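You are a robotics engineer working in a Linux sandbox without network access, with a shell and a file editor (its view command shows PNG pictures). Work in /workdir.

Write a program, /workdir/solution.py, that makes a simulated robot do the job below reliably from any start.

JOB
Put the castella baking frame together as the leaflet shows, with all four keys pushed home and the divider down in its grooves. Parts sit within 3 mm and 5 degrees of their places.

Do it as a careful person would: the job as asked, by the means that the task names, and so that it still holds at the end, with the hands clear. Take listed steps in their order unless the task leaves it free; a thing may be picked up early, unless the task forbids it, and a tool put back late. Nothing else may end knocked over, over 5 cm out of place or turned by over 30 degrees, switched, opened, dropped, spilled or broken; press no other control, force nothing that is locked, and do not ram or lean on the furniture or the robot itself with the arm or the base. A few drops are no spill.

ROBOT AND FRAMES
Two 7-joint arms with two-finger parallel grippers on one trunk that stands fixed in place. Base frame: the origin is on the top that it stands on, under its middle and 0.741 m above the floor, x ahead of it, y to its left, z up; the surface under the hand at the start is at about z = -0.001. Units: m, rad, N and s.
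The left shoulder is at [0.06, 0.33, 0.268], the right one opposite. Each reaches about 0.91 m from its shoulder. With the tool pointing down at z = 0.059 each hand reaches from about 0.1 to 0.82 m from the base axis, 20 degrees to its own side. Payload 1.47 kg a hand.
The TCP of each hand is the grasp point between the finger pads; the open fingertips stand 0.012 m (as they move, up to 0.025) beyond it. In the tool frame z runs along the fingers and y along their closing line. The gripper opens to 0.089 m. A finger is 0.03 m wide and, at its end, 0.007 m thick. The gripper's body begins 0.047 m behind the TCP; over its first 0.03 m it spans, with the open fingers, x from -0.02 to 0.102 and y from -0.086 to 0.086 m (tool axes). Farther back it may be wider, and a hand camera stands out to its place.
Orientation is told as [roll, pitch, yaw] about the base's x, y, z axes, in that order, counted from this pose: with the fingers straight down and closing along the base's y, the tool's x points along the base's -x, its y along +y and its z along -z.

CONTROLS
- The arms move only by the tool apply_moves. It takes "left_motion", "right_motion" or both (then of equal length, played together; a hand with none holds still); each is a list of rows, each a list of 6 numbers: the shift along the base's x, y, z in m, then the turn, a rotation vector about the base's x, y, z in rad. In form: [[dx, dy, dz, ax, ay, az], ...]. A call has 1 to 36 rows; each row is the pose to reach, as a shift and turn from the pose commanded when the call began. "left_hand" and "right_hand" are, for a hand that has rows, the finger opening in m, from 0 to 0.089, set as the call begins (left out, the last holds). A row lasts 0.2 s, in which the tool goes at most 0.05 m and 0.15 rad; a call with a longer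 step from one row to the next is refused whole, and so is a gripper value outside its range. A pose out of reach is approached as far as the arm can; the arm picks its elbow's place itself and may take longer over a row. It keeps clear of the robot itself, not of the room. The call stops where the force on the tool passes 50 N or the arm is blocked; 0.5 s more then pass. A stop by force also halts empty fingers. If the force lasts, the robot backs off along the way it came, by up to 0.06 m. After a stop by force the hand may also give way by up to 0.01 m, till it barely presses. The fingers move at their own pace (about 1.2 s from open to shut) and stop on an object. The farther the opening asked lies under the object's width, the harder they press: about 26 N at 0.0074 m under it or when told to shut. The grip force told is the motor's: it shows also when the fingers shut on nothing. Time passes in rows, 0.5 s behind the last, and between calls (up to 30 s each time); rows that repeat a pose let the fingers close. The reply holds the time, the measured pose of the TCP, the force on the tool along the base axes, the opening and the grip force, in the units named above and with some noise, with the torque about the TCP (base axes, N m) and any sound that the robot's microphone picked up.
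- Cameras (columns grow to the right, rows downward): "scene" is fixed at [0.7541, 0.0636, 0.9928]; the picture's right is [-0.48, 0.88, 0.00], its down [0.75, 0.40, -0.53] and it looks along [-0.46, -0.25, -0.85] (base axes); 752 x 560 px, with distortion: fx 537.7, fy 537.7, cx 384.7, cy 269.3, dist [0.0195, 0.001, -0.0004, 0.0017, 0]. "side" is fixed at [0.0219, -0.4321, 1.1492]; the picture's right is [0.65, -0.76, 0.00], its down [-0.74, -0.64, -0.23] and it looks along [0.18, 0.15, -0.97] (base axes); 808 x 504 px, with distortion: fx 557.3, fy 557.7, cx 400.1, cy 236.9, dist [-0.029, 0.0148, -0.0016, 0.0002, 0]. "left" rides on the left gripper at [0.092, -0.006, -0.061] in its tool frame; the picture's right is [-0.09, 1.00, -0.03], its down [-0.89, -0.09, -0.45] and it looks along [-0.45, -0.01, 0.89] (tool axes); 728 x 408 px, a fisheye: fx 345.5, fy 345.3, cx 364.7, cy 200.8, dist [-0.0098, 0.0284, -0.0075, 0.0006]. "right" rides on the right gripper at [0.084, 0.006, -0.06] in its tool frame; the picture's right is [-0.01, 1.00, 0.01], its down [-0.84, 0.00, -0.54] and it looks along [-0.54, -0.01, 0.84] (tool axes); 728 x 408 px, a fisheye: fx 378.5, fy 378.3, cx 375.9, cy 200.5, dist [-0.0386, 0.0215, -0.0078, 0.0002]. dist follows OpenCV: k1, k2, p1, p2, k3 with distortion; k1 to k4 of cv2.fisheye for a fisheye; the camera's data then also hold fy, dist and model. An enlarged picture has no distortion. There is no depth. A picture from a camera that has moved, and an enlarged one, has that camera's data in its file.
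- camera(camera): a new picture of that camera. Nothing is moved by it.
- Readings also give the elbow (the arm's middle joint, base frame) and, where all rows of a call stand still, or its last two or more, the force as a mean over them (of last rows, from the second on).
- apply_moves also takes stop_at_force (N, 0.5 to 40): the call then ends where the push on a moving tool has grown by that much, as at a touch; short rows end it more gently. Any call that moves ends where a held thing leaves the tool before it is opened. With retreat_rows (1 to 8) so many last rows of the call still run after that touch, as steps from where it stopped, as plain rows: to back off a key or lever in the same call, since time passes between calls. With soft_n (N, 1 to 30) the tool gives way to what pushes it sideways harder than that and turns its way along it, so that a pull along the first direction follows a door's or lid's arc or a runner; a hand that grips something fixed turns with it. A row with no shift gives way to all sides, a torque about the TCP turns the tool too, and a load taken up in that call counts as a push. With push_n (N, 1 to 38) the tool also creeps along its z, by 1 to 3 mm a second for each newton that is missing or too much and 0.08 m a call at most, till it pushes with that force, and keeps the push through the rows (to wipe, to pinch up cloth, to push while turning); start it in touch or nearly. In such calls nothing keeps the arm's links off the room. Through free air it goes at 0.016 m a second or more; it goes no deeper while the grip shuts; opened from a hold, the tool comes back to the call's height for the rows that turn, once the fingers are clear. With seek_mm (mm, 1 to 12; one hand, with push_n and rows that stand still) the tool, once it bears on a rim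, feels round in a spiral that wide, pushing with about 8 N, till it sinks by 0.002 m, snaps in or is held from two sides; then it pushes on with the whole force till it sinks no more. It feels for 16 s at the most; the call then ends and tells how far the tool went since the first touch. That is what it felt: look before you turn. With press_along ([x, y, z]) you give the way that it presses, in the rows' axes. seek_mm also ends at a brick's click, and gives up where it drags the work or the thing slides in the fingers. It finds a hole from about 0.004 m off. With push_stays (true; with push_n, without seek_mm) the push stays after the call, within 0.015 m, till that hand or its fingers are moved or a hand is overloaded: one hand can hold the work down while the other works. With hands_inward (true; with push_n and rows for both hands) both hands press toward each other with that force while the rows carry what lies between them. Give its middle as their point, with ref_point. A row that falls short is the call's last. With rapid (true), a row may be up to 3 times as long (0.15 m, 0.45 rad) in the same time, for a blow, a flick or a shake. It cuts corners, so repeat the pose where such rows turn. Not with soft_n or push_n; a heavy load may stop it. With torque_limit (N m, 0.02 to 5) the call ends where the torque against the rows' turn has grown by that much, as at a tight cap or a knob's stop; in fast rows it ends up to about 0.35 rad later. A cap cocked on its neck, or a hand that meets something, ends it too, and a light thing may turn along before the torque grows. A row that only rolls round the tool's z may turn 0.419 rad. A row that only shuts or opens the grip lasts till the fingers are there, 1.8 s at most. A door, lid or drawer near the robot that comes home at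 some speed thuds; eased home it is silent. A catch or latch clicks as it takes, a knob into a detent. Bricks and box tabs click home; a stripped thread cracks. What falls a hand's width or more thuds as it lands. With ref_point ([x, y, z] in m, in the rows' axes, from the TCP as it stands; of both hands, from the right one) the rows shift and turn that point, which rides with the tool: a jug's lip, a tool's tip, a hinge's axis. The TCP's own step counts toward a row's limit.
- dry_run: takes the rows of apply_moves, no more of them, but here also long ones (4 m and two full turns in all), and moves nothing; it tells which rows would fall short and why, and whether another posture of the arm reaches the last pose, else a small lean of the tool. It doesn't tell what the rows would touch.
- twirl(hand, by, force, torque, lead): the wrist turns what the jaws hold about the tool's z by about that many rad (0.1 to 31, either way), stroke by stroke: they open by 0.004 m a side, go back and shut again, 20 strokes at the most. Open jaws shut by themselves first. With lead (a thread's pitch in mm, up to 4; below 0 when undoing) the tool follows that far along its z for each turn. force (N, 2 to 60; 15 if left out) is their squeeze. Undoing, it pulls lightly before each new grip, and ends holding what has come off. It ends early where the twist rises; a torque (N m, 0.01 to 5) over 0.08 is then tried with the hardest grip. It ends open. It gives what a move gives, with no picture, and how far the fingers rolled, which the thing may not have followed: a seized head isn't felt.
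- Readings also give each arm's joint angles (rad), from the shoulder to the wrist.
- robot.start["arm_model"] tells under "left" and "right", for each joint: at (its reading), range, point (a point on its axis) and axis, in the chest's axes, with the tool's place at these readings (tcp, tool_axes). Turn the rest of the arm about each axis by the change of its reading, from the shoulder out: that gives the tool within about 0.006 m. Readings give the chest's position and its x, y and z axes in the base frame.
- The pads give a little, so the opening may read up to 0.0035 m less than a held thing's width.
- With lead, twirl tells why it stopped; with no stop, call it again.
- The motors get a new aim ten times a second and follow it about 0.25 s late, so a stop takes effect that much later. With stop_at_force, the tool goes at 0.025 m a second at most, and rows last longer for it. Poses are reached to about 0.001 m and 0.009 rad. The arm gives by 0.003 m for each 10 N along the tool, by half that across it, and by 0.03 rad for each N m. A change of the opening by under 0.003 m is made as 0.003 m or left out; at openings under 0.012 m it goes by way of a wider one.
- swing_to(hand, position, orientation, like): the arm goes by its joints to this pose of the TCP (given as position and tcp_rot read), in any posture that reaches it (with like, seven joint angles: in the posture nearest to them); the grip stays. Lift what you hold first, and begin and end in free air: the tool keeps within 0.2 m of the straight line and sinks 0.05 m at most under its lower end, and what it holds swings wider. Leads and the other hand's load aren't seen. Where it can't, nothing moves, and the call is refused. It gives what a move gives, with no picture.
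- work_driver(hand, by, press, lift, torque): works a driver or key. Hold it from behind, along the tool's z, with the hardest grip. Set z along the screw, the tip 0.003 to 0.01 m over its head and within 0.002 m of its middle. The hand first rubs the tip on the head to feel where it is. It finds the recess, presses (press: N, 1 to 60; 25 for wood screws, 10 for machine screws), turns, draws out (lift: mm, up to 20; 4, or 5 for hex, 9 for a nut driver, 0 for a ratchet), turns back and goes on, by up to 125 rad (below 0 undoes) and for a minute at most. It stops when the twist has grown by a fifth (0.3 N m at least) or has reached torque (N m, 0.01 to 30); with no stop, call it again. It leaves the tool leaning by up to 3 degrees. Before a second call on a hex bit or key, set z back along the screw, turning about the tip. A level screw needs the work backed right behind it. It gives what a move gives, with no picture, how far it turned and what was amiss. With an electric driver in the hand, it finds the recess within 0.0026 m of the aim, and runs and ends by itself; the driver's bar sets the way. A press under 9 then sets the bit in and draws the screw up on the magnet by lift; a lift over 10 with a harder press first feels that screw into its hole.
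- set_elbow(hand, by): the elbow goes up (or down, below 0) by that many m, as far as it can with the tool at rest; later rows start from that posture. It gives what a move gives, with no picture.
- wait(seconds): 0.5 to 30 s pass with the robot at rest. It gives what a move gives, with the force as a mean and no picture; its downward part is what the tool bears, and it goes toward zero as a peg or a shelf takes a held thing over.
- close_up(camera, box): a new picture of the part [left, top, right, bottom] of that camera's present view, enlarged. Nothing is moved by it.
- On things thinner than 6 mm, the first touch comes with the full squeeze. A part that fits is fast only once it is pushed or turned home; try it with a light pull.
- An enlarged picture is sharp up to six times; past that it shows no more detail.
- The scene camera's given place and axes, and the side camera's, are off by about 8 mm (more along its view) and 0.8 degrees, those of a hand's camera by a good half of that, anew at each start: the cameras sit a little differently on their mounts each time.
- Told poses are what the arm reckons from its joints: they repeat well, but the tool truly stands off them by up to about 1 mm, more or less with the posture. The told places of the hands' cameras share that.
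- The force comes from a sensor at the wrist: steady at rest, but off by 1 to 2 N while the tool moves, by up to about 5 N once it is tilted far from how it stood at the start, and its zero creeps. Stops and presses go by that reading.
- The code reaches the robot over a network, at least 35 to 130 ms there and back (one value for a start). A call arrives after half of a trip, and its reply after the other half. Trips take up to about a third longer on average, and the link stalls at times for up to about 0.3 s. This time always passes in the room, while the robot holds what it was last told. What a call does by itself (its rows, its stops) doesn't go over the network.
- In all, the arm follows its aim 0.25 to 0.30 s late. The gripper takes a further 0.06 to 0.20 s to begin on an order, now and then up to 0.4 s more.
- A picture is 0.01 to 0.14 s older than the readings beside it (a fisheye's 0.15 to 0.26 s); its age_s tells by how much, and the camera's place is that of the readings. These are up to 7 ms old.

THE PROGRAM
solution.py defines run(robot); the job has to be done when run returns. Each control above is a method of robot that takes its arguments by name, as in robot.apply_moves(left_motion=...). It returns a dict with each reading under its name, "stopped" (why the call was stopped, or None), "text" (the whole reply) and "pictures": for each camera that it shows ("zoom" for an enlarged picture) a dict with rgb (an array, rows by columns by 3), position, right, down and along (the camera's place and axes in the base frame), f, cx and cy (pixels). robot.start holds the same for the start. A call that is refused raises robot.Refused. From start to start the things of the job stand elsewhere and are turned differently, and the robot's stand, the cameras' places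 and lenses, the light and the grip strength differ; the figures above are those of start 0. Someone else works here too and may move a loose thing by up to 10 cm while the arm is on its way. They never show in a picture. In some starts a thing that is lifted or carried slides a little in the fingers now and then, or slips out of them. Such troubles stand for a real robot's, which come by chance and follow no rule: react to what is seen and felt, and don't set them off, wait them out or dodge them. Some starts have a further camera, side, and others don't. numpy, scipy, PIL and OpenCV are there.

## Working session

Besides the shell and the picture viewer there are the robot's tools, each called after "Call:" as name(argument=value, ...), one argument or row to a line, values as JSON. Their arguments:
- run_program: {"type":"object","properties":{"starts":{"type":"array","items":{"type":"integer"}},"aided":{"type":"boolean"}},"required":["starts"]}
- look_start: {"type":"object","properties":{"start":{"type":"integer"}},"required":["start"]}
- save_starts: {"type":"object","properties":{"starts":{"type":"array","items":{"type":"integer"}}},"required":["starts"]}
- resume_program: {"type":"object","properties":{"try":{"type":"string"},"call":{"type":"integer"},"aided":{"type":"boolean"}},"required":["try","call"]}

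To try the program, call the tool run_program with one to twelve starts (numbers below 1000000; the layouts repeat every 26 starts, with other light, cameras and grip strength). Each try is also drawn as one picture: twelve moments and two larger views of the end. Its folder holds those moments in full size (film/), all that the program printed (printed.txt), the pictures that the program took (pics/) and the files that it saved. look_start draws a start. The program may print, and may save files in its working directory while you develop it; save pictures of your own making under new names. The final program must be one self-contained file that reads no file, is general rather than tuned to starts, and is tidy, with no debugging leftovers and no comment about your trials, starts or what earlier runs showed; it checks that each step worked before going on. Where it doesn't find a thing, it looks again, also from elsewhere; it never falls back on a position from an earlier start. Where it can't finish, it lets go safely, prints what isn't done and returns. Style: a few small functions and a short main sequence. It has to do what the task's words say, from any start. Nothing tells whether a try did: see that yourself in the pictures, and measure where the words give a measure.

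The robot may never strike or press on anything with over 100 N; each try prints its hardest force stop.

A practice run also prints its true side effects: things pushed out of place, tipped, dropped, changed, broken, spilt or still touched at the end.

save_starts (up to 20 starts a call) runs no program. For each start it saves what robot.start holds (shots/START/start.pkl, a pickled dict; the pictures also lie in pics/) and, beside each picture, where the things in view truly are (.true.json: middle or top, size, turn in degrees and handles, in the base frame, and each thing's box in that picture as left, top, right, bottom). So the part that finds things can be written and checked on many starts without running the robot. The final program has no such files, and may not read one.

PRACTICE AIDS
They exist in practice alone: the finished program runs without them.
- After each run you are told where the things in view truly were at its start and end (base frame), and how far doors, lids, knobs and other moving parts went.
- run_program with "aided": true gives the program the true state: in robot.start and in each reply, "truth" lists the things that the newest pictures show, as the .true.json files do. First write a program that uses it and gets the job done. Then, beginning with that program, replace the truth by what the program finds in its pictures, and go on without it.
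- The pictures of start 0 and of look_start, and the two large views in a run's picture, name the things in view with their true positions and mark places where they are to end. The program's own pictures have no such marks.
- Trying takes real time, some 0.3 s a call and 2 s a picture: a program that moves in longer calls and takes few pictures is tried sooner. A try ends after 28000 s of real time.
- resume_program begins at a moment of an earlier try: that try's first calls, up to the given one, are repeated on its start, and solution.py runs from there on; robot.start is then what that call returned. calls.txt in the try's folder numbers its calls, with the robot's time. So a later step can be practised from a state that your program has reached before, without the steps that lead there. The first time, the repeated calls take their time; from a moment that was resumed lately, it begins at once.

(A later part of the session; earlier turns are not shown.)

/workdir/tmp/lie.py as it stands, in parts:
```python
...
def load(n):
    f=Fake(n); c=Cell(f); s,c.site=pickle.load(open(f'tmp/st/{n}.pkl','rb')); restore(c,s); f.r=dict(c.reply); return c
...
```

```bash
cd /workdir && cat dev/p4_vision.py
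```

```text
from p3_robot import *


# ---------------------------------------------------------------- fitting parts to pictures

CERTAIN = 0.6       # the support at which a part counts as seen
STANDING = pose(turn=[NIL])
LYING = pose(turn=np.array([X, -X, Y, -Y]) * np.pi / 2)
SLIDING = np.diag([0.01, 0.01, 0, 0, 0, 0.1])
FREE = np.diag([0.01, 0.01, 0.005, 0.1, 0.1, 0.3])
IN_FINGERS = np.diag([0.005, 0.001, 0.005, 0.015, 0.1, 0.015])


def find_edges(cell, view, part, solid, reach):
    """Looks across the part's visible edges for those in the picture.

    Returns the indices and places of the edge points, the directions looked in, how far off the
    picture's edges lie, how clear they are, and the size of a pixel there.
    """
    points = apply(part.T, part.shape.points * cell.scale)
    tangents, inward = (v @ part.T[:3, :3].T for v in (part.shape.tangents, part.shape.inward))
    across = np.cross(tangents, unit(points - place(view.T)))
    index = np.flatnonzero(view.sees(points, solid) & (norm(across, axis=1) > 0.25))
    if len(index) < 4:
        return None
    points, across = points[index], (unit(across) * np.where(dot(across, inward) < 0, -1, 1)[:, None])[index]
    outline = dot(across, inward[index]) > 0.7
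    points += across * (part.shape.bevels[index] * outline * np.median(abs(across @ part.T[:3, :3]), 1))[:, None]
    pixels, beside, ahead = view.project(np.array([points, points + across * MM, points + tangents[index] * MM]))[0]
    grain = MM / norm(beside - pixels, axis=1)
    span = np.clip(reach / grain, 1.8, 30)[:, None]
    steps = np.arange(-int(span.max()) - 4, int(span.max()) + 5)
    grid = pixels[:, None] + steps[:, None] * unit(beside - pixels)[:, None]
    colour = sum(cv2.remap(view.rgb, (grid + k * unit(ahead - pixels)[:, None]).astype(np.float32), None,
                           cv2.INTER_LINEAR, borderMode=cv2.BORDER_REPLICATE) for k in (-1.5, 0, 1.5)) / 3
    slope = norm(colour[:, 2:] - colour[:, :-2], axis=2)
    before, here, after = slope[:, :-2], slope[:, 1:-1], slope[:, 2:]
    contrast = here / (norm(colour[:, 2:-2], axis=2) + 60)
    wood = np.maximum(sample(view.wood, grid), 0.7 * (part.shape is KEY) * (colour.max(2) < 70))
    clear = contrast ** 2 / (contrast ** 2 + 0.05 ** 2) * wood[:, 4:] * (1 - 0.3 * wood[:, :-4])
    offset = steps[2:-2] + (after - before) / np.maximum(4 * here - 2 * before - 2 * after, 1e-6)
    clear *= (here > before) & (here >= after) & (abs(offset) < span)
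    best = np.arange(len(index)), np.argmax(clear * np.exp(-(steps[2:-2] / span) ** 2), axis=1)
    return index, points, across, offset[best].clip(-40, 40) * grain, clear[best], grain


def freedom(cell, part):
    """How the part may be off its pose, as columns of shifts and turns."""
    for hand in cell.hands:
        if hand.load is part and not part.resting:
            return np.kron(np.eye(2), hand.T[:3, :3]) @ IN_FINGERS
    return SLIDING if part.resting else FREE


def fit(cell, views, parts, reaches, fixed=(), calibrate=False):
    """Moves the parts and nudges the views till their edges agree, looking so many mm far in each round.

    The fixed views stay put. To calibrate, the cameras' errors, the board's level and the parts'
    scale are fitted too.
    """
    spreads = {part: freedom(cell, part) for part in parts}
    spreads[cell] = np.diag([0.02, 0.1, 0, 0, 0, 0]) * calibrate
    for view in views:
        spreads[view] = np.diag([0.7, 0.7, 0.7, 1.8, 1.8, 1.8]) * MM * (view not in fixed)
        spreads[view.camera] = np.diag([8, 8, 8, 14, 14, 14]) * MM * calibrate
    slots = {owner: np.arange(6) + 6 * k for k, owner in enumerate(spreads)}
    state = np.concatenate([np.linalg.pinv(spreads[o]) @ getattr(o, "error", np.zeros(6)) for o in spreads])
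    for reach in np.array(reaches) * MM:
        normal, pull, solid = np.eye(len(state)), -state, cell.solid({*cell.parts, *parts})
        for view, part in itertools.product(views, parts):
            if found := find_edges(cell, view, part, solid, reach):
                _, points, across, miss, clear, grain = found
                lens, lever = view.T, points - place(part.T)
                blind = -np.c_[across, np.cross(points - place(lens), across)]
                growth = dot(across, lever + Z * part.resting * (part.T[2, 3] - cell.level)) / cell.scale
                effects = {part: np.c_[across, np.cross(lever, across)], view: blind,
                           view.camera: blind @ np.kron(np.eye(2), lens[:3, :3]),
                           cell: np.c_[across[:, 2] * part.resting, growth, np.zeros((len(points), 4))]}
                effect = np.hstack([effects[owner] @ spreads[owner] for owner in effects])
                weight = clear / (1 + (miss / np.hypot(0.4 * grain, 0.3 * reach)) ** 2) / np.hypot(1.5 * grain, MM) ** 2
                slot = np.concatenate([slots[owner] for owner in effects])
                normal[np.ix_(slot, slot)] += effect.T * weight @ effect
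                pull[slot] += effect.T * weight @ miss
        step = np.linalg.solve(normal, pull)
        state += step
        for owner, spread in spreads.items():
            owner.nudge(spread @ step[slots[owner]])
        for part in {*cell.parts, *parts}:
            part.T = cell.settled(part.shape, part.T) if calibrate and part.resting else part.T


def matches(cell, views, part):
    """For each of the part's edge points, how much the pictures bear it out and how much they could have."""
    hits, counts = np.zeros((2, len(part.shape.points)))
    solid = cell.solid({*cell.parts, part})
    for view in views:
        if found := find_edges(cell, view, part, solid, MM):
            index, _, _, miss, clear, grain = found
            worth = np.minimum(MM / grain, 1) ** 2
            hits[index] += worth * np.minimum(clear / 0.5, 1) * (abs(miss) < np.hypot(grain, 0.5 * MM))
            counts[index] += worth
    return hits, counts


def support(cell, views, part):
    """How well the pictures bear the part out, from 0 to 1, and on how many edge points that rests."""
    hits, counts = (np.bincount(abs(part.shape.tangents).argmax(1), each, 3) for each in matches(cell, views, part))
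    weights = np.sqrt(counts)
    return hits / np.maximum(counts, 1) @ weights / max(weights.sum(), 1), counts.sum()


def find_groove(cell, views, side):
    """Turns a long side's pose the way round that has the groove where the pictures show one."""
    def evidence(T):
        side.T = T
        hits, counts = matches(cell, views, side)
        return (hits - counts / 2)[abs(SIDE.points[:, 0]) < 0.007].sum()

    side.T = max(side.T @ SIDE.similar, key=evidence)


# ---------------------------------------------------------------- searching for parts

def edge_field(view, blur):
    """The direction (as a doubled angle) and clearness of the wood's edges around each pixel."""
    bright = norm(view.rgb, axis=2) + 60
    gx, gy = (cv2.Sobel(view.rgb, cv2.CV_32F, *order) / 4 for order in ((1, 0), (0, 1)))
    field = np.dstack([dot(gx, gx) - dot(gy, gy), 2 * dot(gx, gy)])
    field *= (cv2.dilate(view.wood, np.ones((3, 3))) / (norm(field, axis=2) + (0.08 * bright) ** 2))[..., None]
    return (cv2.GaussianBlur(field, (0, 0), blur) * max(1, blur / 1.5)).astype(np.float16)


def rating(cell, views, shape, at):
    """A function that rates poses of the shape near a place by the edges and wood that the pictures show."""
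    fields = [edge_field(view, np.clip(2 * MM * view.focal[0] / norm(at - place(view.T)), 1.2, 7)) for view in views]
    kind = abs(shape.tangents).argmax(1)
    odds = np.bincount(kind)[kind] ** -0.5
    picked = np.random.default_rng(0).choice(len(kind), 64, replace=False, p=odds / odds.sum())
    local = np.concatenate([shape.points[picked], (shape.points + MM * shape.tangents)[picked], shape.inside[:24]])

    def rate(poses):
        points, total, looks = apply(poses, local * cell.scale).astype(np.float32), 0, 0.5
        for view, field in zip(views, fields):
            pixels, seen = view.project(points)
            x, y = np.moveaxis(unit(pixels[:, 64:128] - pixels[:, :64]), -1, 0)
            edges = dot(sample(field, pixels[:, :64]), np.stack([y * y - x * x, -2 * x * y], -1)).clip(0)
            bare = 1 - sample(view.maybe_wood, pixels[:, 128:])
            total += (edges * seen[:, :64]).mean(1) - 0.5 * (bare * seen[:, 128:]).mean(1)
            looks += seen.mean(1)
        return total / looks

    return rate


def evolve(poses, rate, shape, spread, rounds=6):
    """The best distinct poses that come of varying the best of these again and again."""
    rng, scores = np.random.default_rng(0), rate(poses)
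    for k in range(rounds + 1):
        order = np.argsort(-scores)[:600]
        marks = np.c_[place(poses[order]), (abs(poses[order, :3, :3]) * shape.half).reshape(-1, 9)]
        beaten = np.tril(cdist(marks, marks) < 8 * MM, -1).any(1)
        kept = order[~beaten][:max(4, 24 - 4 * k)]
        if k == rounds:
            return poses[kept]
        steps = rng.normal(size=(300 // len(kept), len(kept), 6)) @ spread.T * 0.6 * 0.72 ** k
        young = moved(poses[kept], steps[..., :3], steps[..., 3:]).reshape(-1, 4, 4)
        poses, scores = np.concatenate([poses[kept], young]), np.r_[scores[kept], rate(young)]


class Hull:
    """The cubes over the board that look like wood in all pictures, or all but a few."""
    CUBE = 0.005

    def __init__(self, cell, views, slack):
        corner = np.r_[-cell.board_half - 0.14, cell.level - cell.board[2, 3] - 0.012]
        self.T, self.size = cell.board @ pose(corner), (np.r_[-2 * corner[:2], 0.16] / self.CUBE).astype(int)
        cubes = np.indices(self.size - 2, np.int16).reshape(3, -1).T + 1
        points = apply(self.T.astype(np.float32), cubes * np.float32(self.CUBE))
        misses = np.zeros(len(cubes), np.float32)
        for view in views:
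            pixels, seen = view.project(points)
            misses += seen * (1 - sample(cv2.dilate(view.maybe_wood, np.ones((slack, slack))), pixels) ** 2)
            cubes, points, misses = (a[misses < 2.5] for a in (cubes, points, misses))
        hits = []
        for view in views:
            (pixels, seen), rays = view.project(points), points - place(view.T)
            behind = points + rays * ((cell.level - points[:, 2]) / np.minimum(rays[:, 2], -MM))[:, None]
            hits.append(seen * sample(view.wood * (1 - view.hidden), pixels) ** 2 * cell.on_board(behind, -0.11))
        kept = np.sum(hits, 0) > 1
        self.cubes, self.points, self.misses = cubes[kept], points[kept], misses[kept]
        self.cell, self.views, self.hits, self.odds = cell, views, np.array(hits)[:, kept], np.zeros(self.size)

    def focus_on(self, shape):
        """Rates each cube by the shape's wood seen through it that no known thing accounts for."""
        known = np.concatenate([grown(self.cell.bulk(self.cell.parts), 1.5 * MM), self.cell.furniture[:1]])
        fresh, red, looks = 0, 0, 0.5
        for view, hit in zip(self.views, self.hits):
            (pixels, seen), rays = view.project(self.points), self.points - place(view.T)
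            ahead = first_hit(place(view.T), unit(rays), known)
            seen = seen * (ahead > norm(rays, axis=1)) * (1 - sample(view.hidden, pixels))
            fresh += hit * np.where(np.isinf(ahead), 1, 0.1)
            red += seen * sample(view.redwood, pixels)
            looks += seen
        odds = (red / looks) ** 2 * (1 - 0.5 ** self.hits.sum(0)) if shape is KEY else 1 - 0.5 ** fresh
        self.odds[tuple(self.cubes.T)] = odds * 0.45 ** self.misses * ~covered(self.points, known)

    def fill(self, shape, poses):
        cubes = np.rint(apply(inv(self.T) @ poses, shape.inside * self.cell.scale) / self.CUBE).astype(int)
        return self.odds[tuple(np.moveaxis(cubes.clip(0, self.size - 1), -1, 0))].mean(-1)

    def guesses(self, shape, faces, resting, count=40000):
        """Poses of the shape, on one of these faces, that lie well inside the hull."""
        rng, odds = np.random.default_rng(0), self.odds[tuple(self.cubes.T)] ** 3 + 1e-9
        if not len(odds):
            raise Setback(f"no {shape.name} is in sight")
        at = rng.choice(self.points, count, p=odds / odds.sum()) + rng.normal(0, 3 * MM, (count, 3))
        poses = pose(at, Z * rng.uniform(0, 2 * np.pi, (count, 1))) @ rng.choice(faces, count) @ pose(-shape.bulk[0, 3])
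        poses = self.cell.settled(shape, poses) if resting else poses
        fills = np.concatenate([self.fill(shape, batch) for batch in np.array_split(poses, 10)])
        return poses[np.argsort(-fills)[:1500]]


def distinct(cell, part):
    """Whether the part takes up room of its own, and not that of a known part."""
    return covered(apply(part.T, part.shape.inside * cell.scale), cell.solid(cell.parts)).mean() < 0.4


def best_fit(cell, views, shape, poses, resting, reaches=(5, 4, 3, 2, 1), calibrate=False):
    """The part that fits the pictures best from one of the poses, and its support."""
    tuned = [cell, *views, *cell.cameras.values()]
    before, results = [vars(owner).copy() for owner in tuned], []
    for T in poses:
        part = Part(shape, T, resting)
        fit(cell, views, [part], reaches, calibrate=calibrate)
        score = support(cell, views, part)[0] * distinct(cell, part)
        results.append((part, score, [vars(owner).copy() for owner in tuned]))
        for owner, values in zip(tuned, before):
            vars(owner).update(values)
    part, score, after = max(results, key=lambda result: result[1])
    for owner, values in zip(tuned, after if calibrate else before):
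        vars(owner).update(values)
    return part, score


def find(cell, views, hull, shape, **fitting):
    """The likeliest part of this shape among the wood that no known part accounts for, and its support."""
    lying = LYING if shape is KEY else LYING[:2]
    stances = (STANDING, True), (lying, True), (np.concatenate([STANDING, lying]), False)
    hull.focus_on(shape)
    best = None, -1
    for faces, resting in (*stances, (pose(turn=Rotation.random(2000, 0).as_rotvec()), False)):
        guesses = hull.guesses(shape, faces, resting)
        rate = rating(cell, views, shape, place(guesses[0]))
        poses = evolve(guesses, lambda T: rate(T) + 0.4 * hull.fill(shape, T), shape, SLIDING if resting else FREE)
        part, _ = best_fit(cell, views, shape, poses[:3], resting, **fitting)
        best = max(best, best_fit(cell, views, shape, part.T @ shape.similar, resting, (2, 1, 1)), key=lambda r: r[1])
        if best[1] > CERTAIN + 0.05 or fitting:
            break
    if shape is SIDE:
        find_groove(cell, views, best[0])
    return best


# ---------------------------------------------------------------- looking

KIT = [SIDE, SIDE, HOLDER, END, END, DIVIDER, KEY, KEY, KEY, KEY]


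def overview(cell, count):
    """Pictures of the whole board from both hands and from the fixed cameras."""
    views = []
    for hand in cell.hands:
        hand.other.park()
        spots = np.linspace(-0.36, 0.36, count)[:, None] * X + cell.rng.normal(0, 0.02, (count, 3)) + 0.04 * Z
        views += scan(hand, apply(cell.board, spots), 0.34, 0.28)
    cell.hands[-1].park()
    return views + [cell.picture(name) for name in cell.cameras if name not in ("left", "right")]


def inspect(cell, spot, count):
    """Close pictures of a spot from both hands."""
    views = []
    for hand in cell.hands:
        hand.other.park()
        views += scan(hand, [spot] * count, 0.2, cell.level + 0.16)
    return views


def calibrate(cell, views):
    """Finds the board, and learns the cameras' errors and the parts' size from one long side."""
    cell.find_bench(views)
    for hand in cell.hands:
        if sum(view.camera.name == hand.name for view in views) < 3:
            raise Setback(f"the {hand.name} hand finds too few places to look from")
    cell.parts, cell.scale, cell.level = [], 1.0, cell.board[2, 3]
    for camera in cell.cameras.values():
        camera.error = np.zeros(6)
    reaches = 14, 12, 10, 8, 6, 5, 4, 3, 2, 2
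    side, score = find(cell, views, Hull(cell, views, 7), SIDE, reaches=reaches, calibrate=True)
    if score < CERTAIN:
        raise Setback("no long side is in sight")
    cell.parts = [side]
    take_stock(cell, views)
    middle = np.mean([hand.shoulder for hand in cell.hands], 0) + 0.35 * X
    views += inspect(cell, min((place(part.T) for part in cell.parts), key=lambda at: norm(at - middle)), 4)
    fit(cell, views, cell.parts, (4, 3, 2, 2, 1, 1), calibrate=True)
    cell.calibrated = True


def take_stock(cell, views):
    """Searches the pictures for the parts that are not known, and looks closer where they leave doubt."""
    hull = Hull(cell, views, 3 if cell.calibrated else 5)
    for k, shape in enumerate(KIT):
        if len(cell.of(shape)) == KIT[:k].count(shape):
            part, score = find(cell, views, hull, shape)
            if score < CERTAIN:
                views += inspect(cell, place(part.T), 2)
                hull = Hull(cell, views, 3)
                part, score = find(cell, views, hull, shape)
            note("found", shape.name, place(part.T), part.T[2, :3], score)
            if score >= CERTAIN:
                cell.parts.append(part)
            elif shape is not KEY:
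                raise Setback(f"a {shape.name} is nowhere to be seen")
            if not cell.calibrated and shape is not KEY:
                fit(cell, views, cell.parts, (6, 4, 3, 2), calibrate=True)
                hull = Hull(cell, views, 3) if shape is HOLDER else hull


def relocate(cell, views, part):
    """Fits the part anew, searching around where it was."""
    spread, expected, trials = freedom(cell, part), part.T, []
    guesses = moved(part.T, *np.split(cell.rng.normal(size=(600, 6)) @ spread.T, 2, 1))
    guesses = evolve(guesses, rating(cell, views, part.shape, place(part.T)), part.shape, spread)[:2]
    turned = expected @ KEY.similar[1:] if part.shape is KEY and not part.resting else ()
    for part.T in (expected, *turned, *guesses):
        fit(cell, views, [part], (3, 2, 2, 1, 1), views)
        score, count = support(cell, views, part)
        surprise = min(norm(np.linalg.pinv(spread) @ change(expected, part.T)), 3)
        trials.append((score * count / (count + 5) - 0.05 * surprise, part.T))
    note("    relocate", part.shape.name, [t[0] for t in trials])
    part.T = max(trials, key=lambda trial: trial[0])[1]


def refit(cell, views, parts, fixed=()):
    fit(cell, views, [part for part in parts if part.resting and part.shape is not KEY], (5, 4, 3, 2, 1), fixed)
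    for part in parts:
        relocate(cell, views, part)
    fit(cell, views, parts, (2, 1, 1), fixed)


def measure_upright_key(cell, views, key):
    """Measures how the key stands and which way round: in a hole it is plumb, its hidden shank on the hole's side."""
    def merit(T):
        key.T = T
        off = norm((holes - apply(T, KEY.bulk[1:, 3] * cell.scale))[:, :2], axis=1).min()
        return support(cell, views, key)[0] - 6 * min(off, 0.012) - 0.08 * (not near(T, plumb(T), MM, 0.002))

    holes = np.concatenate([apply(part.T, part.shape.holes * cell.scale) for part in cell.parts])
    key.resting = False
    fit(cell, views, [key], (3, 2, 2, 1), views)
    key.T = max((*(plumb(key.T) @ KEY.similar), *(key.T @ KEY.similar)), key=merit)
    note("    key", support(cell, views, key)[0], key.T[2, :3], true_error(key))


def confirm(cell, views):
    """Fits the known parts anew, and forgets those that are not clearly seen."""
    for part in cell.parts:
        part.resting &= bool(near(part.T, plumb(part.T), MM, 0.002))
    refit(cell, views, cell.parts)
    record(cell, views, cell.parts)
    scores, cell.parts = {part: support(cell, views, part)[0] for part in cell.parts}, []
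    for part in sorted(scores, key=scores.get, reverse=True):
        if scores[part] > CERTAIN + 0.08 and distinct(cell, part):
            cell.parts.append(part)


def survey(cell):
    """Finds out where every part is."""
    views = overview(cell, 4 if cell.calibrated else 5)
    if cell.calibrated:
        confirm(cell, views)
        take_stock(cell, views)
    else:
        calibrate(cell, views)
    for part in cell.parts:
        flat = cell.settled(part.shape, plumb(part.T))
        if part.shape is KEY and part.T[2, 2] > 0.99:
            measure_upright_key(cell, views, part)
        elif near(part.T, flat, 1.5 * MM, 0.02):
            part.T = flat
        if part.shape is SIDE:
            find_groove(cell, views, part)
        part.resting = True


def find_again(cell, part):
    """Searches close pictures for a part that has been pushed about."""
    views = inspect(cell, place(part.T), 2)
    cell.parts.remove(part)
    found, score = find(cell, views, Hull(cell, views, 3), part.shape)
    note("again", part.shape.name, change(part.T, found.T) / MM, score, true_error(found))
    cell.parts.append(part)
    if score < CERTAIN:
        raise Setback(f"a {part.shape.name} is not where it was")
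    part.T = found.T


def look(hand, parts, watched=False):
    """Measures these parts and the hand's load with its camera, and with the other hand's if that is watching."""
    cell, load = hand.cell, hand.load
    views = [cell.picture(owner.name) for owner in (hand, hand.other)[:1 + watched]]
    parts = [part for part in cell.parts if part is load or part in parts and support(cell, views, part)[1] > 40]
    before = [part.T for part in parts]  # debug
    refit(cell, views, parts, views[:1])
    record(cell, views, parts, before)
    screens = np.concatenate([cell.furniture, grown(views[0].screens, 0.006)])
    for part in parts if load else cell.parts:
        inside = apply(part.T, part.shape.inside * cell.scale)
        wood = sample(views[0].wood, views[0].project(inside[views[0].sees(inside, screens)])[0])
        least = CERTAIN - 0.1 * (part.shape is KEY and part.resting)
        if (support(cell, views, part)[0] < least) if part in parts else (1 - wood).sum() > 0.4 * len(inside):
            raise Setback(f"a {part.shape.name} is not where it was")
    if load:
        hand.hold = inv(hand.T) @ load.T


def watch(hand, spot):
    """Has the other hand look at the spot under this one from the side; returns whether it can."""
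    cell, watcher = hand.cell, hand.other
    tools = moved(hand.aim, Z * np.c_[[-0.09, -0.045, 0]])
    swept = np.concatenate(hand.body(tools, hand.joints(tools), 0.04))
    screens = np.concatenate([hand.standing(), cell.solid(part for part in cell.parts if part is not hand.load)])

    def dislike(angles, eyes):
        body = watcher.body(eyes @ inv(watcher.bracket), angles, watcher.opening)
        free = np.isinf(first_hit(spot, -axis(eyes, 2), screens)) & (gap(body, swept, 0.025) >= 0.025)
        sideways = abs(axis(eyes, 2) @ axis(hand.aim, 1))
        return np.where(free, 0.05 * norm(angles - watcher.angles, axis=1) - 4 * sideways, np.inf)

    return aim_camera(watcher, spot, 0.2, dislike)


def study(hand, parts):
    """Measures how the parts stand to each other, in one picture from above."""
    def dislike(angles, eyes):
        return 0.1 * norm(angles - hand.angles, axis=1) + np.arccos(-eyes[:, 2, 2].clip(-1, 1))

    hand.other.park()
    if not aim_camera(hand, np.mean([place(part.T) for part in parts], 0), 0.27, dislike):
        raise Setback(f"the {hand.name} hand finds no place to look from")
    look(hand, parts)
```

```bash
cd /workdir && cat dev/p3_robot.py dev/dbg.py dev/res.py dev/x12.py
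```

```text
from p2_views import *


# ---------------------------------------------------------------- the robot and the bench

WIDEST = 0.089
MOST_ROWS = 36
RISES = np.array([0, 15, 30, 45, 60, 80, 100, 120, 150, 190, 240, 300, 360]) * MM
PALM = boxes((-24, 24, -46, 46, -85, -47), (-38, 38, -48, 48, -205, -85), (20, 104, -22, 22, -115, -47),
             (-68, -30, -18, 18, -127, -81))
TRUNK = boxes((-110, 55, -65, 65, 0, 135), (-75, 25, -40, 40, 0, 1200))
JOINT_RANGE = np.array([[-2.2, -0.85, -1, 0.75, -1.9, 0.35, -2.93], [2.2, 1.6, 1, 2.95, 1.9, 2.2, 2.93]])
FOLDED, TUCKED, STRETCHED = (np.array([0, lean, 0, 1.57 - lean, 0, 1.57, 0]) for lean in (-0.82, -0.62, 0.1))
# Stops on a way round: how far the arm folds (or stretches) there, and how much of its sweep and of the rest is done.
DETOURS = [(0, 0.5, 0.5), (0.3, 0.5, 0.5), (0.6, 0.5, 0.5), (1, 0.5, 0.5), (1, 0.15, 0.15), (1, 0.85, 0.85),
           (0, 0.5, 1), (0, 0.5, 0), (0.6, 0.7, 1), (0.6, 0.3, 0), (-0.5, 0.5, 0.5), (-1, 0.5, 0.5), (0, 0, 1)]
DOWN = pose(turn=np.pi * Y)


def fingertip(opening):
    """How far the fingertips stand beyond the TCP."""
    return np.sqrt(0.055 ** 2 - (opening / 2 - 0.009) ** 2) - 0.030


def fingers(opening):
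    """The fingers' pads, backs and knuckles as boxes in the tool frame."""
    y, z = opening / 2 / MM, fingertip(opening) / MM
    pieces = (15, 6, 0, 43), (11, 13.5, 5, 43), (13, 22, 42, 56), (13, 42, 54, 80)
    return boxes(*((-x, x, s * y, s * (y + thick), z - root, z - tip)
                   for x, thick, tip, root in pieces for s in (-1, 1)))


def claimed(body):
    """The room that the other arm keeps out of: an arm's boxes, with a wide berth on the shoulder's bulging side."""
    return np.concatenate([body[:-1], placed(pose(-0.015 * body[-1, 1]), grown(body[-1:], 0.02))])


class Part:
    def __init__(self, shape, T, resting=True):
        self.shape, self.T, self.resting = shape, T, resting

    @property
    def fallen(self):
        return abs(self.T[2, 2]) < 0.7

    def nudge(self, by):
        self.T = moved(self.T, by[:3], by[3:])


class Arm:
    """The joints and links of one arm, which always works with its elbow up."""

    def __init__(self, start, name, tool):
        model = start["arm_model"][name]
        chest = framed(np.array(start["chest position"]), *np.array(start["chest axes"]))
        self.points, self.axes = apply(chest, np.array(model["point"])), unit(np.array(model["axis"]) @ chest[:3, :3].T)
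        self.zero, self.tool, self.sense = np.array(model["at"]), tool, np.sign(self.axes[0, 2])
        self.shoulder, _, elbow, wrist, _, flange = self.points[1:]
        self.upper, self.fore = norm(elbow - self.shoulder), norm(wrist - elbow)
        self.kinks = np.arccos(abs(dot(self.axes[[2, 4]], unit(np.array([elbow - self.shoulder, wrist - elbow])))))
        self.length = dot(place(tool) - wrist, axis(tool, 2))
        heel = place(tool) - self.length * axis(tool, 2)
        self.crank = norm(heel - wrist)
        self.column = placed(pose(self.shoulder), boxes((-65, 65, -65, 65, -270, -60)))
        self.limbs = {}
        for joint, a, b, hinge, inner, outer, thick in ((5, wrist, heel, 5, 52, 52, 50),
                                                        (3, elbow, wrist, 3, 58, 108, 55),
                                                        (2, self.shoulder, elbow, 3, 102, 60, 58)):
            x, y = unit(b - a), -self.sense * self.axes[hinge]
            limb = boxes((-thick, norm(b - a) / MM + 45, -inner, outer, -thick, thick))
            self.limbs[joint] = placed(framed(a, x, y, np.cross(x, y)), limb)

    def joints(self, T):
        """The joint angles at these tool poses."""
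        z = axis(T, 2)
        wrist = heel = place(T) - self.length * z - self.shoulder
        for _ in range(8):
            out, span = unit(wrist * [1, 1, 0]), norm(wrist, axis=-1).clip(0.06, self.upper + self.fore - 1e-6)
            slope = np.arctan2(dot(wrist, out), wrist[..., 2])
            upper = slope - self.kinks[0] - corner_angle(self.upper, span, self.fore)
            fore = slope + self.kinks[1] + corner_angle(self.fore, span, self.upper)
            forearm = out * np.sin(fore)[..., None] + Z * np.cos(fore)[..., None]
            hinge = unit(np.cross(forearm, z))
            crank = np.cross(z, hinge)
            wrist = heel - self.crank * crank
        across = np.cross(Z, out)
        return np.stack([self.sense * np.arctan2(out[..., 1], out[..., 0]), upper, 0 * upper, fore - upper,
                         self.sense * np.arctan2(dot(np.cross(across, hinge), forearm), dot(across, hinge)),
                         np.arccos(dot(forearm, z).clip(-1, 1)),
                         self.sense * np.arctan2(-dot(crank, axis(T, 1)), dot(crank, axis(T, 0)))], -1)

    def links(self, angles):
        """How each link has moved, at these joint angles, from where it was at the start."""
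        turns = pose(self.points, (angles - self.zero)[..., None] * self.axes) @ pose(-self.points)
        return list(itertools.accumulate(np.moveaxis(turns, -3, 0), np.matmul))

    def tool_at(self, angles):
        return self.links(angles)[-1] @ self.tool

    def reaches(self, T, leeway=0.0):
        """Which tool poses the arm takes without being stretched, cramped or near a joint's limit."""
        angles, heel = self.joints(T), place(T) - self.length * axis(T, 2) - self.shoulder
        within = (angles > JOINT_RANGE[0] - leeway) & (angles < JOINT_RANGE[1] + leeway)
        return within.all(-1) & (norm(heel[..., :2], axis=-1) > 0.19 - leeway / 4)

    def body(self, T, angles, opening):
        """The boxes of fingers, gripper and arm."""
        links = self.links(angles)
        return np.concatenate([placed(T, np.concatenate([fingers(opening), PALM]))]
                              + [placed(links[joint], limb) for joint, limb in self.limbs.items()], -3)


class Hand(Arm):
    """One arm's readings and moves."""

    def __init__(self, cell, name):
        self.cell, self.name = cell, name
        self.load = self.hold = self.width = self.loose_width = None
        super().__init__(cell.reply, name, self.T)
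        self.aim, self.parked = self.T, self.column
        self.bracket = inv(self.T) @ View(None, cell.reply["pictures"][name], None).told

    def reading(self, what):
        return np.array(self.cell.reply[f"{self.name}_{what}"], float)

    @property
    def T(self):
        return pose(self.reading("position"), Rotation.from_euler("xyz", self.reading("tcp_rot")).as_rotvec()) @ DOWN

    @property
    def angles(self):
        return self.reading("joint angles")

    @property
    def opening(self):
        return float(self.reading("grip_width"))

    @property
    def other(self):
        return next(hand for hand in self.cell.hands if hand is not self)

    def standing(self):
        return self.body(self.T, self.angles, self.opening)

    def room(self, T, opening, obstacles, carried=None, angles=None):
        """The clearance at these tool poses; carried are boxes in the tool frame."""
        body = self.body(T, self.joints(T) if angles is None else angles, opening)
        others = np.concatenate([obstacles, self.cell.furniture, self.cell.ground, TRUNK, self.other.column])
        room = np.minimum(gap(body, others), gap(body[..., :-3, :, :], self.column))
        if carried is not None:
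            room = np.minimum(room, gap(placed(T, carried), np.concatenate([others, self.column])))
        return room

    def present_room(self, T, angles=None, sway=0.0):
        """The clearance at these tool poses for the hand and its load, with all else as it stands."""
        cell = self.cell
        obstacles = np.concatenate([cell.bulk(p for p in cell.parts if p is not self.load), self.other.standing()])
        carried = grown(placed(self.hold, self.load.shape.bulk, cell.scale), sway) if self.load else None
        return self.room(T, self.opening, grown(obstacles, sway), carried, angles)

    def wall_room(self, angles):
        return gap(self.body(self.tool_at(angles), angles, self.opening), self.cell.furniture[1:], 0.05)

    def route(self, goal):
        """The poses to go through on a clear way to the goal: up as far as needed, across and down."""
        ends = np.array([self.aim, goal])
        slack = min(self.present_room(self.aim), 0) - 2 * MM, 0
        headroom = RISES[np.cumprod(self.reaches(moved(ends[:, None], Z * RISES[1:, None]), 0.15), 1).sum(1)]

        @functools.cache
        def raised(height):
            rises = (height - place(ends)[:, 2]).clip(0, headroom)
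            tops = moved(ends, Z * rises[:, None])
            angles = np.where([[rises[0] > 0], [True]], self.joints(tops), self.angles)
            clear = all(self.present_room(line(*pair, 0.01)).min() > least for *pair, least in zip(ends, tops, slack))
            return tops, angles, self.present_room(tops, angles).min() if clear else -1

        heights = place(ends)[:, 2].min() + RISES
        for margin, (tuck, sweep, share), height in itertools.product((0.008, 0.0005), DETOURS, heights):
            tops, (first, last), room = raised(height)
            middle = first + np.r_[sweep, [share] * 6] * (last - first)
            middle[1:6] += abs(tuck) * ((TUCKED if tuck > 0 else STRETCHED) - middle)[1:6]
            stops = [first, middle, last] if tuck or sweep != share or abs(last[0] - first[0]) > 1.1 else [first, last]
            angles = np.concatenate([np.linspace(a, b, 48 // (len(stops) - 1)) for a, b in zip(stops, stops[1:])])
            if room > margin and self.present_room(self.tool_at(angles), angles, 0.003 + margin / 2).min() > margin:
                return [tops[0], *map(self.tool_at, stops[1:-1]), tops[1]]
        raise Setback(f"the {self.name} hand has no clear way")

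    def find_way(self, goal):
        """A route to the goal; where there is none, an idle other hand makes way and this one edges out."""
        route = attempt(self.route, goal)
        if not route and not self.other.load:
            self.other.park()
            route = attempt(self.route, goal)
        if not route:
            self.edge_out()
        return route or self.route(goal)

    def edge_out(self):
        """Gets out of a tight spot by small guarded steps toward more room; an empty arm then folds to the front."""
        for _ in range(3):
            steps = moved(self.aim, np.hstack(choices((0, -0.025, 0.025), (0, -0.025, 0.025), (0, 0.025))))
            room = self.present_room(steps) + self.reaches(steps, 0.12) - 1
            if room[0] > min(room.max() - MM, 0.015) or self.glide(steps[room.argmax()], stop_at_force=6):
                break
        folded = self.tool_at(np.r_[FOLDED[:6], np.copysign(2.4, self.angles[6])])
        if not self.load and attempt(self.route, folded):
            self.travel(folded)

    def travel(self, goal):
        """Takes the hand, and what it holds, through free air to the goal."""
        def arrives(T, upright=False, **options):
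            if near(self.aim, T, 0.3 * MM, 0.003):
                return True
            straight = near(self.aim, T, 0.03, 0.15) or upright and min(self.aim[2, 3], T[2, 3]) < 0.33
            return not (self.glide(T, **options) if straight else self.swing(T)) and near(self.T, T, 0.005, 0.05)

        if not self.reaches(goal, 0.12):
            raise Setback(f"the {self.name} hand cannot reach its goal")
        for _ in range(2):
            top, *swings = self.find_way(goal)
            if arrives(top, True) and all(map(arrives, swings)) and arrives(goal, True, stop_at_force=7):
                return
            self.aim = self.T
            note("ASTRAY", self.cell.reply["stopped"], self.angles, self.reading("ft_force"))
            if self.cell.reply["stopped"] or norm(self.reading("ft_force")) > 9:
                self.back_off()
                break
        raise Setback(f"the {self.name} hand did not arrive")

    def back_off(self):
        """Gets away from what stopped a move: if that was the wall, it gets a wider berth from now on."""
        if "blocked" in str(self.cell.reply["stopped"]) and (room := self.wall_room(self.angles)) < 0.05:
            self.cell.furniture[1:] = grown(self.cell.furniture[1:], max(room + 0.015, 0.003))
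            self.leave_wall()
        self.glide(moved(self.aim, 0.04 * Z), stop_at_force=10)

    def swing(self, goal):
        """Goes to the goal by the joints; a way that is refused is taken in halves."""
        angles, orientation = self.joints(goal), Rotation.from_matrix((goal @ DOWN)[:3, :3]).as_euler("xyz")
        try:
            reply = self.cell.robot.swing_to(hand=self.name, position=place(goal).tolist(),
                                             orientation=orientation.tolist(), like=angles.tolist())
        except self.cell.robot.Refused:
            note("REFUSED", self.name, self.angles, angles, place(self.T), place(goal))
            if near(self.T, goal, 0.1, 0.45):
                return self.glide(goal)
            return self.swing(self.tool_at((self.angles + angles) / 2)) or self.swing(goal)
        return self.take_reply(reply, goal)

    def glide(self, goal, step=0.025, pause=0, opening=None, **options):
        """Goes straight to the goal and stays for `pause` rows; returns why it stopped early, if it did."""
        step = max(step, norm(place(goal) - place(self.aim)) / (MOST_ROWS - 1 - pause))
        rows = change(self.aim, line(self.aim, goal, step)[1:]).tolist()
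        options[f"{self.name}_motion"] = rows + rows[-1:] * pause
        if opening is not None:
            options[f"{self.name}_hand"] = float(min(opening, WIDEST))
        return self.take_reply(self.cell.robot.apply_moves(**options), goal)

    def set_opening(self, opening):
        self.glide(self.aim, opening=opening)

    def take_reply(self, reply, goal):
        self.cell.reply, stopped = reply, reply["stopped"]
        self.aim = self.T if stopped else goal
        for hand in self.cell.hands:
            if hand.load:
                hand.check_load(lost=hand is self and "left the tool" in str(stopped))
        return stopped

    def check_load(self, lost=False):
        """Moves the load along with the hand, if the fingers still have it."""
        part = self.load
        way = change(part.T, self.T @ self.hold) * ([1, 1, 0, 0, 0, 1] if part.resting else 1)
        part.T = moved(part.T, way[:3], way[3:])
        if lost or self.opening < self.width - 0.004:
            self.load = None
            raise Setback(f"a {part.shape.name} slipped out of the {self.name} hand")

    def leave_wall(self):
        """Turns the arm, by as little as it takes, out of the room that is set aside for the wall."""
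        if min(self.wall_room(self.angles), self.wall_room(self.joints(self.aim))) < 0.008:
            turns = np.c_[sorted(np.linspace(-1.2, 1.2, 49), key=abs)] * Z
            tools = pose(self.shoulder + 0.03 * Z, turns) @ pose(-self.shoulder) @ self.aim
            self.swing(tools[self.present_room(tools).clip(max=0.015).argmax()])

    def park(self):
        """Folds the arm and turns it as far out of the way as there is room."""
        sweep, stretch, spin = np.meshgrid(np.arange(0.8, -1.1, -0.2), (0, 0.25, 0.5, 0.75), (0, -2, -1, 1, 2),
                                           indexing="ij")
        spots = self.tool_at(TUCKED + np.stack([sweep, stretch, 0 * spin, -stretch, 0 * spin, 0 * spin, spin], -1))
        room = self.room(spots, WIDEST, boxes()).min(2).clip(max=0.014)
        free = room.max(1) > 0.005
        for k in free.argmax() + np.flatnonzero(np.cumprod(free[free.argmax():]))[::-1]:
            spot = spots[k, room[k].argmax(), 0]
            if near(self.aim, spot, 0.01, 0.1):
                break
            if attempt(self.route, spot):
                self.travel(spot)
                break
        else:
            self.edge_out()
        self.parked = grown(claimed(self.standing()), 0.008)


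class Cell:
    """The robot and all that is known of the bench in front of it."""

    def __init__(self, robot):
        self.robot, self.reply = robot, robot.start
        self.hands = [Hand(self, "left"), Hand(self, "right")]
        self.cameras = {name: Camera(name) for name in robot.start["pictures"]}
        self.parts, self.base, self.site, self.calibrated = [], None, boxes(), False
        self.rng, self.unrest = np.random.default_rng(0), 0.0
        self.scale, self.level = 1.0, 0.006
        self.board, self.board_half, self.furniture = None, None, None

    def find_bench(self, views):
        """Finds the board, and sets room aside for the leaflet beside it and for the wall behind that."""
        board, self.board_half = find_board(views, self.level)
        self.board = max((board, moved(board, turn=np.pi * Z)), key=lambda T: print_beside(T, views))
        wall = placed(self.board, boxes((-350, -140, 372, 600, 0, 1500), (-350, 250, 520, 600, 0, 1500)))
        leaflet = placed(self.board @ pose(0.178 * Y, -0.52 * X), boxes((-252, 252, 0, 35, -20, 297)))
        self.furniture = np.concatenate([leaflet, wall])
        for view in views:
            self.mark_wood(view)
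        for hand in self.hands:
            hand.leave_wall()

    @property
    def ground(self):
        x, y = self.board_half / MM
        return placed(moved(self.board, Z * (self.level - self.board[2, 3])),
                      boxes((-x, x, -y, y, -50, 0), (-3000, 3000, -3000, 3000, -500, -11.5)))

    def nudge(self, by):
        self.level, self.scale = self.level + by[0], self.scale + by[1]

    def settled(self, shape, T):
        """The poses T, raised or lowered to rest on the board; an upright key rests in its holder."""
        height = abs(T[..., 2, :3]) @ shape.half + 0.0067 * (shape is KEY) * (T[..., 2, 2] > 0.99)
        return moved(T, Z * (self.level + self.scale * height - T[..., 2, 3])[..., None])

    def on_board(self, points, margin=0.0):
        return (abs(apply(inv(self.board), points)[..., :2]) < self.board_half - margin).all(-1)

    def bulk(self, parts):
        return np.concatenate([boxes()] + [placed(p.T, p.shape.bulk, self.scale) for p in parts])

    def solid(self, parts):
        return np.concatenate([boxes()] + [placed(p.T, p.shape.solid, self.scale) for p in parts])

    def of(self, shape):
        return [part for part in self.parts if part.shape is shape]

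    def view(self, name, picture):
        screens = [TRUNK]
        for hand in self.hands:
            screens += [hand.column, placed(hand.T, fingers(hand.opening)) if hand.name == name else hand.standing()]
        view = View(self.cameras[name], picture, np.concatenate(screens))
        if self.board is not None:
            self.mark_wood(view)
        return view

    def mark_wood(self, view):
        spots = np.random.default_rng(0).uniform(-0.9, 0.9, (600, 3)) * np.r_[self.board_half, 0]
        view.mark_wood(apply(self.board, spots))

    def picture(self, name):
        return self.view(name, self.robot.camera(camera=name)["pictures"][name])


def aim_camera(hand, target, distance, dislike, lowest=0.0):
    """Points the camera at the target from the free place that dislike(joint angles, camera poses) rates lowest."""
    slants, headings, rolls, far = np.meshgrid(np.radians([0, 15, 30, 45, 60]), np.radians(np.arange(0, 360, 22.5)),
                                               np.radians(np.arange(0, 360, 22.5)), [1, 1.25, 1.6, 2.1])
    turns = [pose(turn=a.reshape(-1, 1) * k) for a, k in ((headings, Z), (np.pi + slants, Y), (rolls, Z))]
    eyes = pose(target) @ turns[0] @ turns[1] @ turns[2] @ pose(-Z * distance * far.reshape(-1, 1))
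    tools = eyes @ inv(hand.bracket)
    lean = np.arccos(-tools[:, 2, 2].clip(-1, 1))
    usable = hand.reaches(tools) & (lean < 0.8) & (tools[:, 2, 3] > lowest)
    cost = dislike(hand.joints(tools[usable]), eyes[usable]) + (0.6 * lean + 1.5 * far.ravel())[usable]
    tools = tools[usable][np.argsort(cost)[:np.isfinite(cost).sum()]]
    for first in range(0, len(tools), 40):
        batch = tools[first:first + 40]
        for tool in batch[hand.present_room(batch) > 0.022][:1]:
            if attempt(hand.route, tool):
                hand.travel(tool)
                return True
    return False


def scan(hand, targets, distance, lowest):
    """Pictures of the targets, with the wrist turned further for each, from steep and from slanted in turn."""
    views, spins = [], np.linspace(2.4, -2.4, len(targets)) * (1 if hand.angles[6] > 0 else -1)
    for target, spin, slant in zip(targets, spins, itertools.cycle((0.0, 0.7))):
        def dislike(angles, eyes):
            return abs(angles[:, 6] - spin) + 1.5 * abs(np.arccos(-eyes[:, 2, 2].clip(-1, 1)) - slant)

        if aim_camera(hand, target, distance, dislike, lowest):
            views.append(hand.cell.picture(hand.name))
    return views


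# ================= development only
import pickle, time, traceback
np.set_printoptions(precision=2, suppress=True, linewidth=200)
DBG = dict(calls=0, truth=[], log=[], t0=time.time(), looks=0, quiet=False)
SHAPES = {'long frame side': SIDE, 'short frame end': END, 'loaf divider': DIVIDER, 'frame key': KEY, 'key holder': HOLDER}


def note(*a):
    def f(x):
        if isinstance(x, (float, np.floating)):
            return '%.3g' % x
        if isinstance(x, list) and x and isinstance(x[0], (float, np.floating)):
            return str(np.array(x))
        return str(x)
    if not DBG['quiet']:
        print('#%d' % DBG['calls'], *map(f, a), flush=True)


def true_error(part):
    c = [t for t in DBG['truth'] if SHAPES.get(t['name']) is part.shape and 'size' in t]
    if not c:
        return None
    t = min(c, key=lambda t: norm(t['centre'] - place(part.T)))
    yaw = np.degrees(np.arctan2(part.T[1, 0], part.T[0, 0])) - t['yaw'] - (0 if part.shape is SIDE else 90)
    return np.r_[(place(part.T) - t['centre']) / MM, (yaw + 90) % (360 if part.shape is KEY else 180) - 90, t['tilt']].round(1)


def state_of(cell):
    return dict(parts=[(p.shape.name, p.T.copy(), p.resting) for p in cell.parts], level=cell.level, scale=cell.scale,
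                board=(cell.board, cell.board_half, cell.furniture), calibrated=cell.calibrated,
                base=cell.parts.index(cell.base) if cell.base in cell.parts else None,
                cams={n: (c.error, c.tint) for n, c in cell.cameras.items()},
                hands=[(cell.parts.index(h.load) if h.load in cell.parts else None, h.hold, h.aim, None, h.parked) for h in cell.hands],
                reply={k: v for k, v in cell.reply.items() if k != 'pictures'})


def restore(cell, s):
    by = {x.name: x for x in SHAPES.values()}
    cell.parts = [Part(by[n], T, r) for n, T, r in s['parts']]
    cell.level, cell.scale, cell.calibrated = s['level'], s['scale'], s['calibrated']
    cell.board, cell.board_half, cell.furniture = s['board']
    cell.base = None if s['base'] is None else cell.parts[s['base']]
    for n, (e, t) in s['cams'].items():
        cell.cameras[n].error, cell.cameras[n].tint = e, t
    for h, (k, *rest) in zip(cell.hands, s['hands']):
        h.load = None if k is None else cell.parts[k]
        h.hold, h.aim, h.nest, h.parked = rest
    cell.reply = s['reply']


def record(cell, views, parts, before=None):
    note('look', views[0].camera.name, len(views), 'pic', len(DBG['log']), 'view', views[-1].error / MM)
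    for p, T in zip(parts, before or [p.T for p in parts]):
        note('    ', p.shape.name, 'moved', (change(T, p.T) / MM).round(1), 'sup %.2f/%d' % support(cell, views, p), 'err', true_error(p))


class Spy:
    def __init__(self, robot):
        self.robot, self.start, self.Refused = robot, robot.start, robot.Refused

    def __getattr__(self, name):
        def call(**arguments):
            DBG['calls'] += 1
            reply = getattr(self.robot, name)(**arguments)
            if reply.get('pictures'):
                DBG['truth'] = reply.get('truth', [])
                DBG['log'].append((DBG['calls'], reply['pictures'], DBG['truth'], state_of(DBG['cell'])))
            if reply.get('stopped'):
                note('STOP', name, reply['stopped'])
            for row in reply.get('text', '').splitlines():
                if 'sound' in row.lower() or 'heard' in row.lower():
                    note('SOUND', row)
            return reply
        return call


_cell_init, _run = Cell.__init__, run


def _init(self, robot):
    DBG['cell'] = self
    _cell_init(self, robot)


Cell.__init__ = _init


def run(robot):
    import io, contextlib
    out = io.StringIO()
    try:
        with contextlib.redirect_stdout(out):
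            _run(Spy(robot))
    except Exception:
        out.write(traceback.format_exc()[-900:])
    open('notes.txt', 'w').write(out.getvalue())
    pickle.dump((robot.start, DBG['log']), open('log.pkl', 'wb'))
    print(*[row[:200] for row in out.getvalue().splitlines() if not row.startswith('#')][-14:], sep='\n')
    print('calls', DBG['calls'], 'pictures', len(DBG['log']), 'real %.0f cpu %.0f' % (time.time() - DBG['t0'], time.process_time()))


def resumed(robot, folder, call):
    start, log = pickle.load(open(f'/workdir/runs/{folder}/log.pkl', 'rb'))
    now, robot.start = robot.start, start
    robot.robot.start = start
    cell = Cell(robot)
    restore(cell, [e for e in log if e[0] <= call][-1][3])
    cell.reply = now
    for h in cell.hands:
        if h.load:
            h.width, h.loose_width = h.opening, h.opening + 0.018
    if cell.base:
        cell.site = np.concatenate([seat.zone(cell) for seat in (*WALLS, MIDDLE)])
    DBG['calls'] = call
    return cell


def _run(robot):
    cell = resumed(robot, '041_start304', 186)
    for h in cell.hands:
        h.aim, h.load = h.T, None
    out = axis(cell.base.T, 1)
    o, h = sorted(cell.hands, key=lambda h: dot(place(h.T), out))
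    part = next(p for p in cell.of(SIDE) if p is not cell.base)
    def tell(w):
        print(w, 'span %.2f' % (dot(place(h.T) - place(o.T), out) / MM), h.reading('ft_force'), o.reading('ft_force'), cell.reply['stopped'])
    tell('start')
    for k in range(STEPS):
        stopped = h.glide(moved(h.aim, -0.002 * out), 0.002, pause=2); tell(k)
        if stopped or norm(h.reading('ft_force')) > 25:
            break
    for x in (h, o):
        x.set_opening(0.04)
    for x in (h, o):
        withdraw(x)
    part.T = SECOND_SIDE.facing(cell, part)
    study(h, built(cell))
    print("home", [change(s.facing(cell, p), p.T)[:3] @ cell.base.T[:3, :3] / MM for s in WALLS[1:] for p in [on_track(cell, s)]])
    ims = []
    for x, y in ((100, -55), (100, 55), (-100, 55)):
        spot = apply(MIDDLE.pose(cell) @ pose(turn=-MIDDLE.turn), np.array([[x, y, 35]]) * MM * cell.scale)[0]
        aim_camera(h, spot, 0.17, lambda a, eyes: 0.1 * norm(a - h.angles, axis=1) + 9 * np.arccos(-eyes[:, 2, 2].clip(-1, 1)))
        u, v = cell.picture(h.name).project(spot[None])[0][0]
        ims.append(cv2.resize(robot.close_up(camera=h.name, box=[int(u) - 50, int(v) - 50, int(u) + 50, int(v) + 50])['pictures']['zoom']['rgb'], (500, 500)))
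    cv2.imwrite('joints.jpg', np.hstack(ims)[..., ::-1])


STEPS = 7
```

```bash
cd /workdir && grep -l "slipped" runs/*/printed.txt | while read f; do echo $f $(grep -c "side slipped" $f) $(grep -c "end slipped" $f) $(grep -c "divider slipped" $f) $(grep -c "key slipped" $f) $(ls $(dirname $f) | grep -c log.pkl); done; ls runs | wc -l; ls runs/*/pics/*zoom.png | wc -l; ls runs/048_start9116/pics | sed 's/.*_//' | sort | uniq -c; python3 -c "
import json,glob
f=glob.glob('shots/0/pics/*scene.true.json')[0]; print(json.dumps(json.load(open(f)))[:1500])"
```

```text
runs/015_start0/printed.txt 0 1 0 0 1
runs/016_start3/printed.txt 0 1 0 0 1
runs/018_start8/printed.txt 0 3 0 1 1
runs/018_start9/printed.txt 1 0 0 0 1
runs/021_start11/printed.txt 0 0 1 0 1
runs/021_start9/printed.txt 1 0 0 0 1
runs/024_start0/printed.txt 1 0 0 0 1
runs/024_start12/printed.txt 0 2 0 0 1
runs/024_start13/printed.txt 0 1 0 0 1
runs/024_start15/printed.txt 1 2 0 0 1
runs/026_start24/printed.txt 0 1 0 0 1
runs/026_start8/printed.txt 2 3 0 0 1
runs/027_start27/printed.txt 2 0 0 0 1
runs/029_start50/printed.txt 1 0 0 0 1
runs/029_start58/printed.txt 1 0 0 0 1
runs/033_start29/printed.txt 0 1 0 0 1
runs/033_start36/printed.txt 0 2 0 0 1
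runs/033_start45/printed.txt 0 0 0 1 1
runs/033_start58/printed.txt 0 1 0 0 1
runs/034_start37/printed.txt 1 1 0 0 1
runs/034_start48/printed.txt 1 0 0 0 1
runs/034_start49/printed.txt 0 1 0 1 1
runs/037_start203/printed.txt 0 1 0 0 1
runs/037_start205/printed.txt 0 0 0 1 1
runs/037_start37/printed.txt 0 1 1 0 1
runs/037_start48/printed.txt 3 0 0 0 1
runs/038_start208/printed.txt 1 0 0 0 1
runs/038_start215/printed.txt 0 1 0 0 1
runs/038_start217/printed.txt 0 0 1 1 1
runs/039_start215/printed.txt 0 1 0 0 1
runs/039_start225/printed.txt 1 0 1 0 1
runs/041_start219/printed.txt 0 1 0 0 1
runs/041_start302/printed.txt 0 2 0 0 1
runs/041_start303/printed.txt 1 0 0 0 1
runs/043_start5200/printed.txt 2 0 0 0 0
runs/043_start5201/printed.txt 1 0 0 0 0
runs/048_start9114/printed.txt 1 0 0 1 0
runs/048_start9116/printed.txt 1 2 0 1 0
runs/048_start9117/printed.txt 0 1 0 0 0
171
35
     81 left.json
     81 left.png
     76 right.json
     76 right.png
     10 scene.json
     10 scene.png
     10 side.json
     10 side.png
{"time_s": 0.0, "things": [{"name": "long frame side", "centre": [0.353, -0.108, 0.045], "size": [0.259, 0.018, 0.069], "yaw": -5.0, "tilt": 0, "foot_top_z": [0.01, 0.079], "box": [371, 268, 451, 390]}, {"name": "short frame end", "centre": [0.318, -0.405, 0.045], "size": [0.018, 0.202, 0.069], "yaw": 75.0, "tilt": 0, "foot_top_z": [0.01, 0.079], "box": [252, 217, 331, 287]}, {"name": "long frame side", "centre": [0.423, 0.081, 0.045], "size": [0.259, 0.018, 0.069], "yaw": -61.0, "tilt": 0, "foot_top_z": [0.01, 0.079], "box": [416, 393, 570, 416]}, {"name": "loaf divider", "centre": [0.298, -0.482, 0.045], "size": [0.01, 0.118, 0.069], "yaw": 95.0, "tilt": 0, "foot_top_z": [0.01, 0.079], "box": [248, 199, 286, 260]}, {"name": "frame key", "centre": [0.233, -0.57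, 0.059], "size": [0.014, 0.022, 0.083], "yaw": -91.0, "tilt": 0, "foot_top_z": [0.017, 0.1], "box": [242, 173, 257, 194]}, {"name": "frame key", "centre": [0.291, -0.571, 0.059], "size": [0.014, 0.022, 0.083], "yaw": -91.0, "tilt": 0, "foot_top_z": [0.017, 0.1], "box": [225, 191, 240, 212]}, {"name": "short frame end", "centre": [0.361, -0.283, 0.045], "size": [0.018, 0.202, 0.069], "yaw": 112.0, "tilt": 0, "foot_top_z": [0.01, 0.079], "box": [318, 246, 345, 342]}, {"name": "frame key", "centre": [0.35, -0.572, 0.059], "size": [0.014, 0.022, 0.083], "yaw": -91.0, "tilt": 0, "foot_top_z": [0.017, 0.1], "box": [207, 211, 223, 232]}, {"name": "frame key", "centre": [0.409, -0.573, 0.059], "size": [0.014, 0.022, 0.083], "
```

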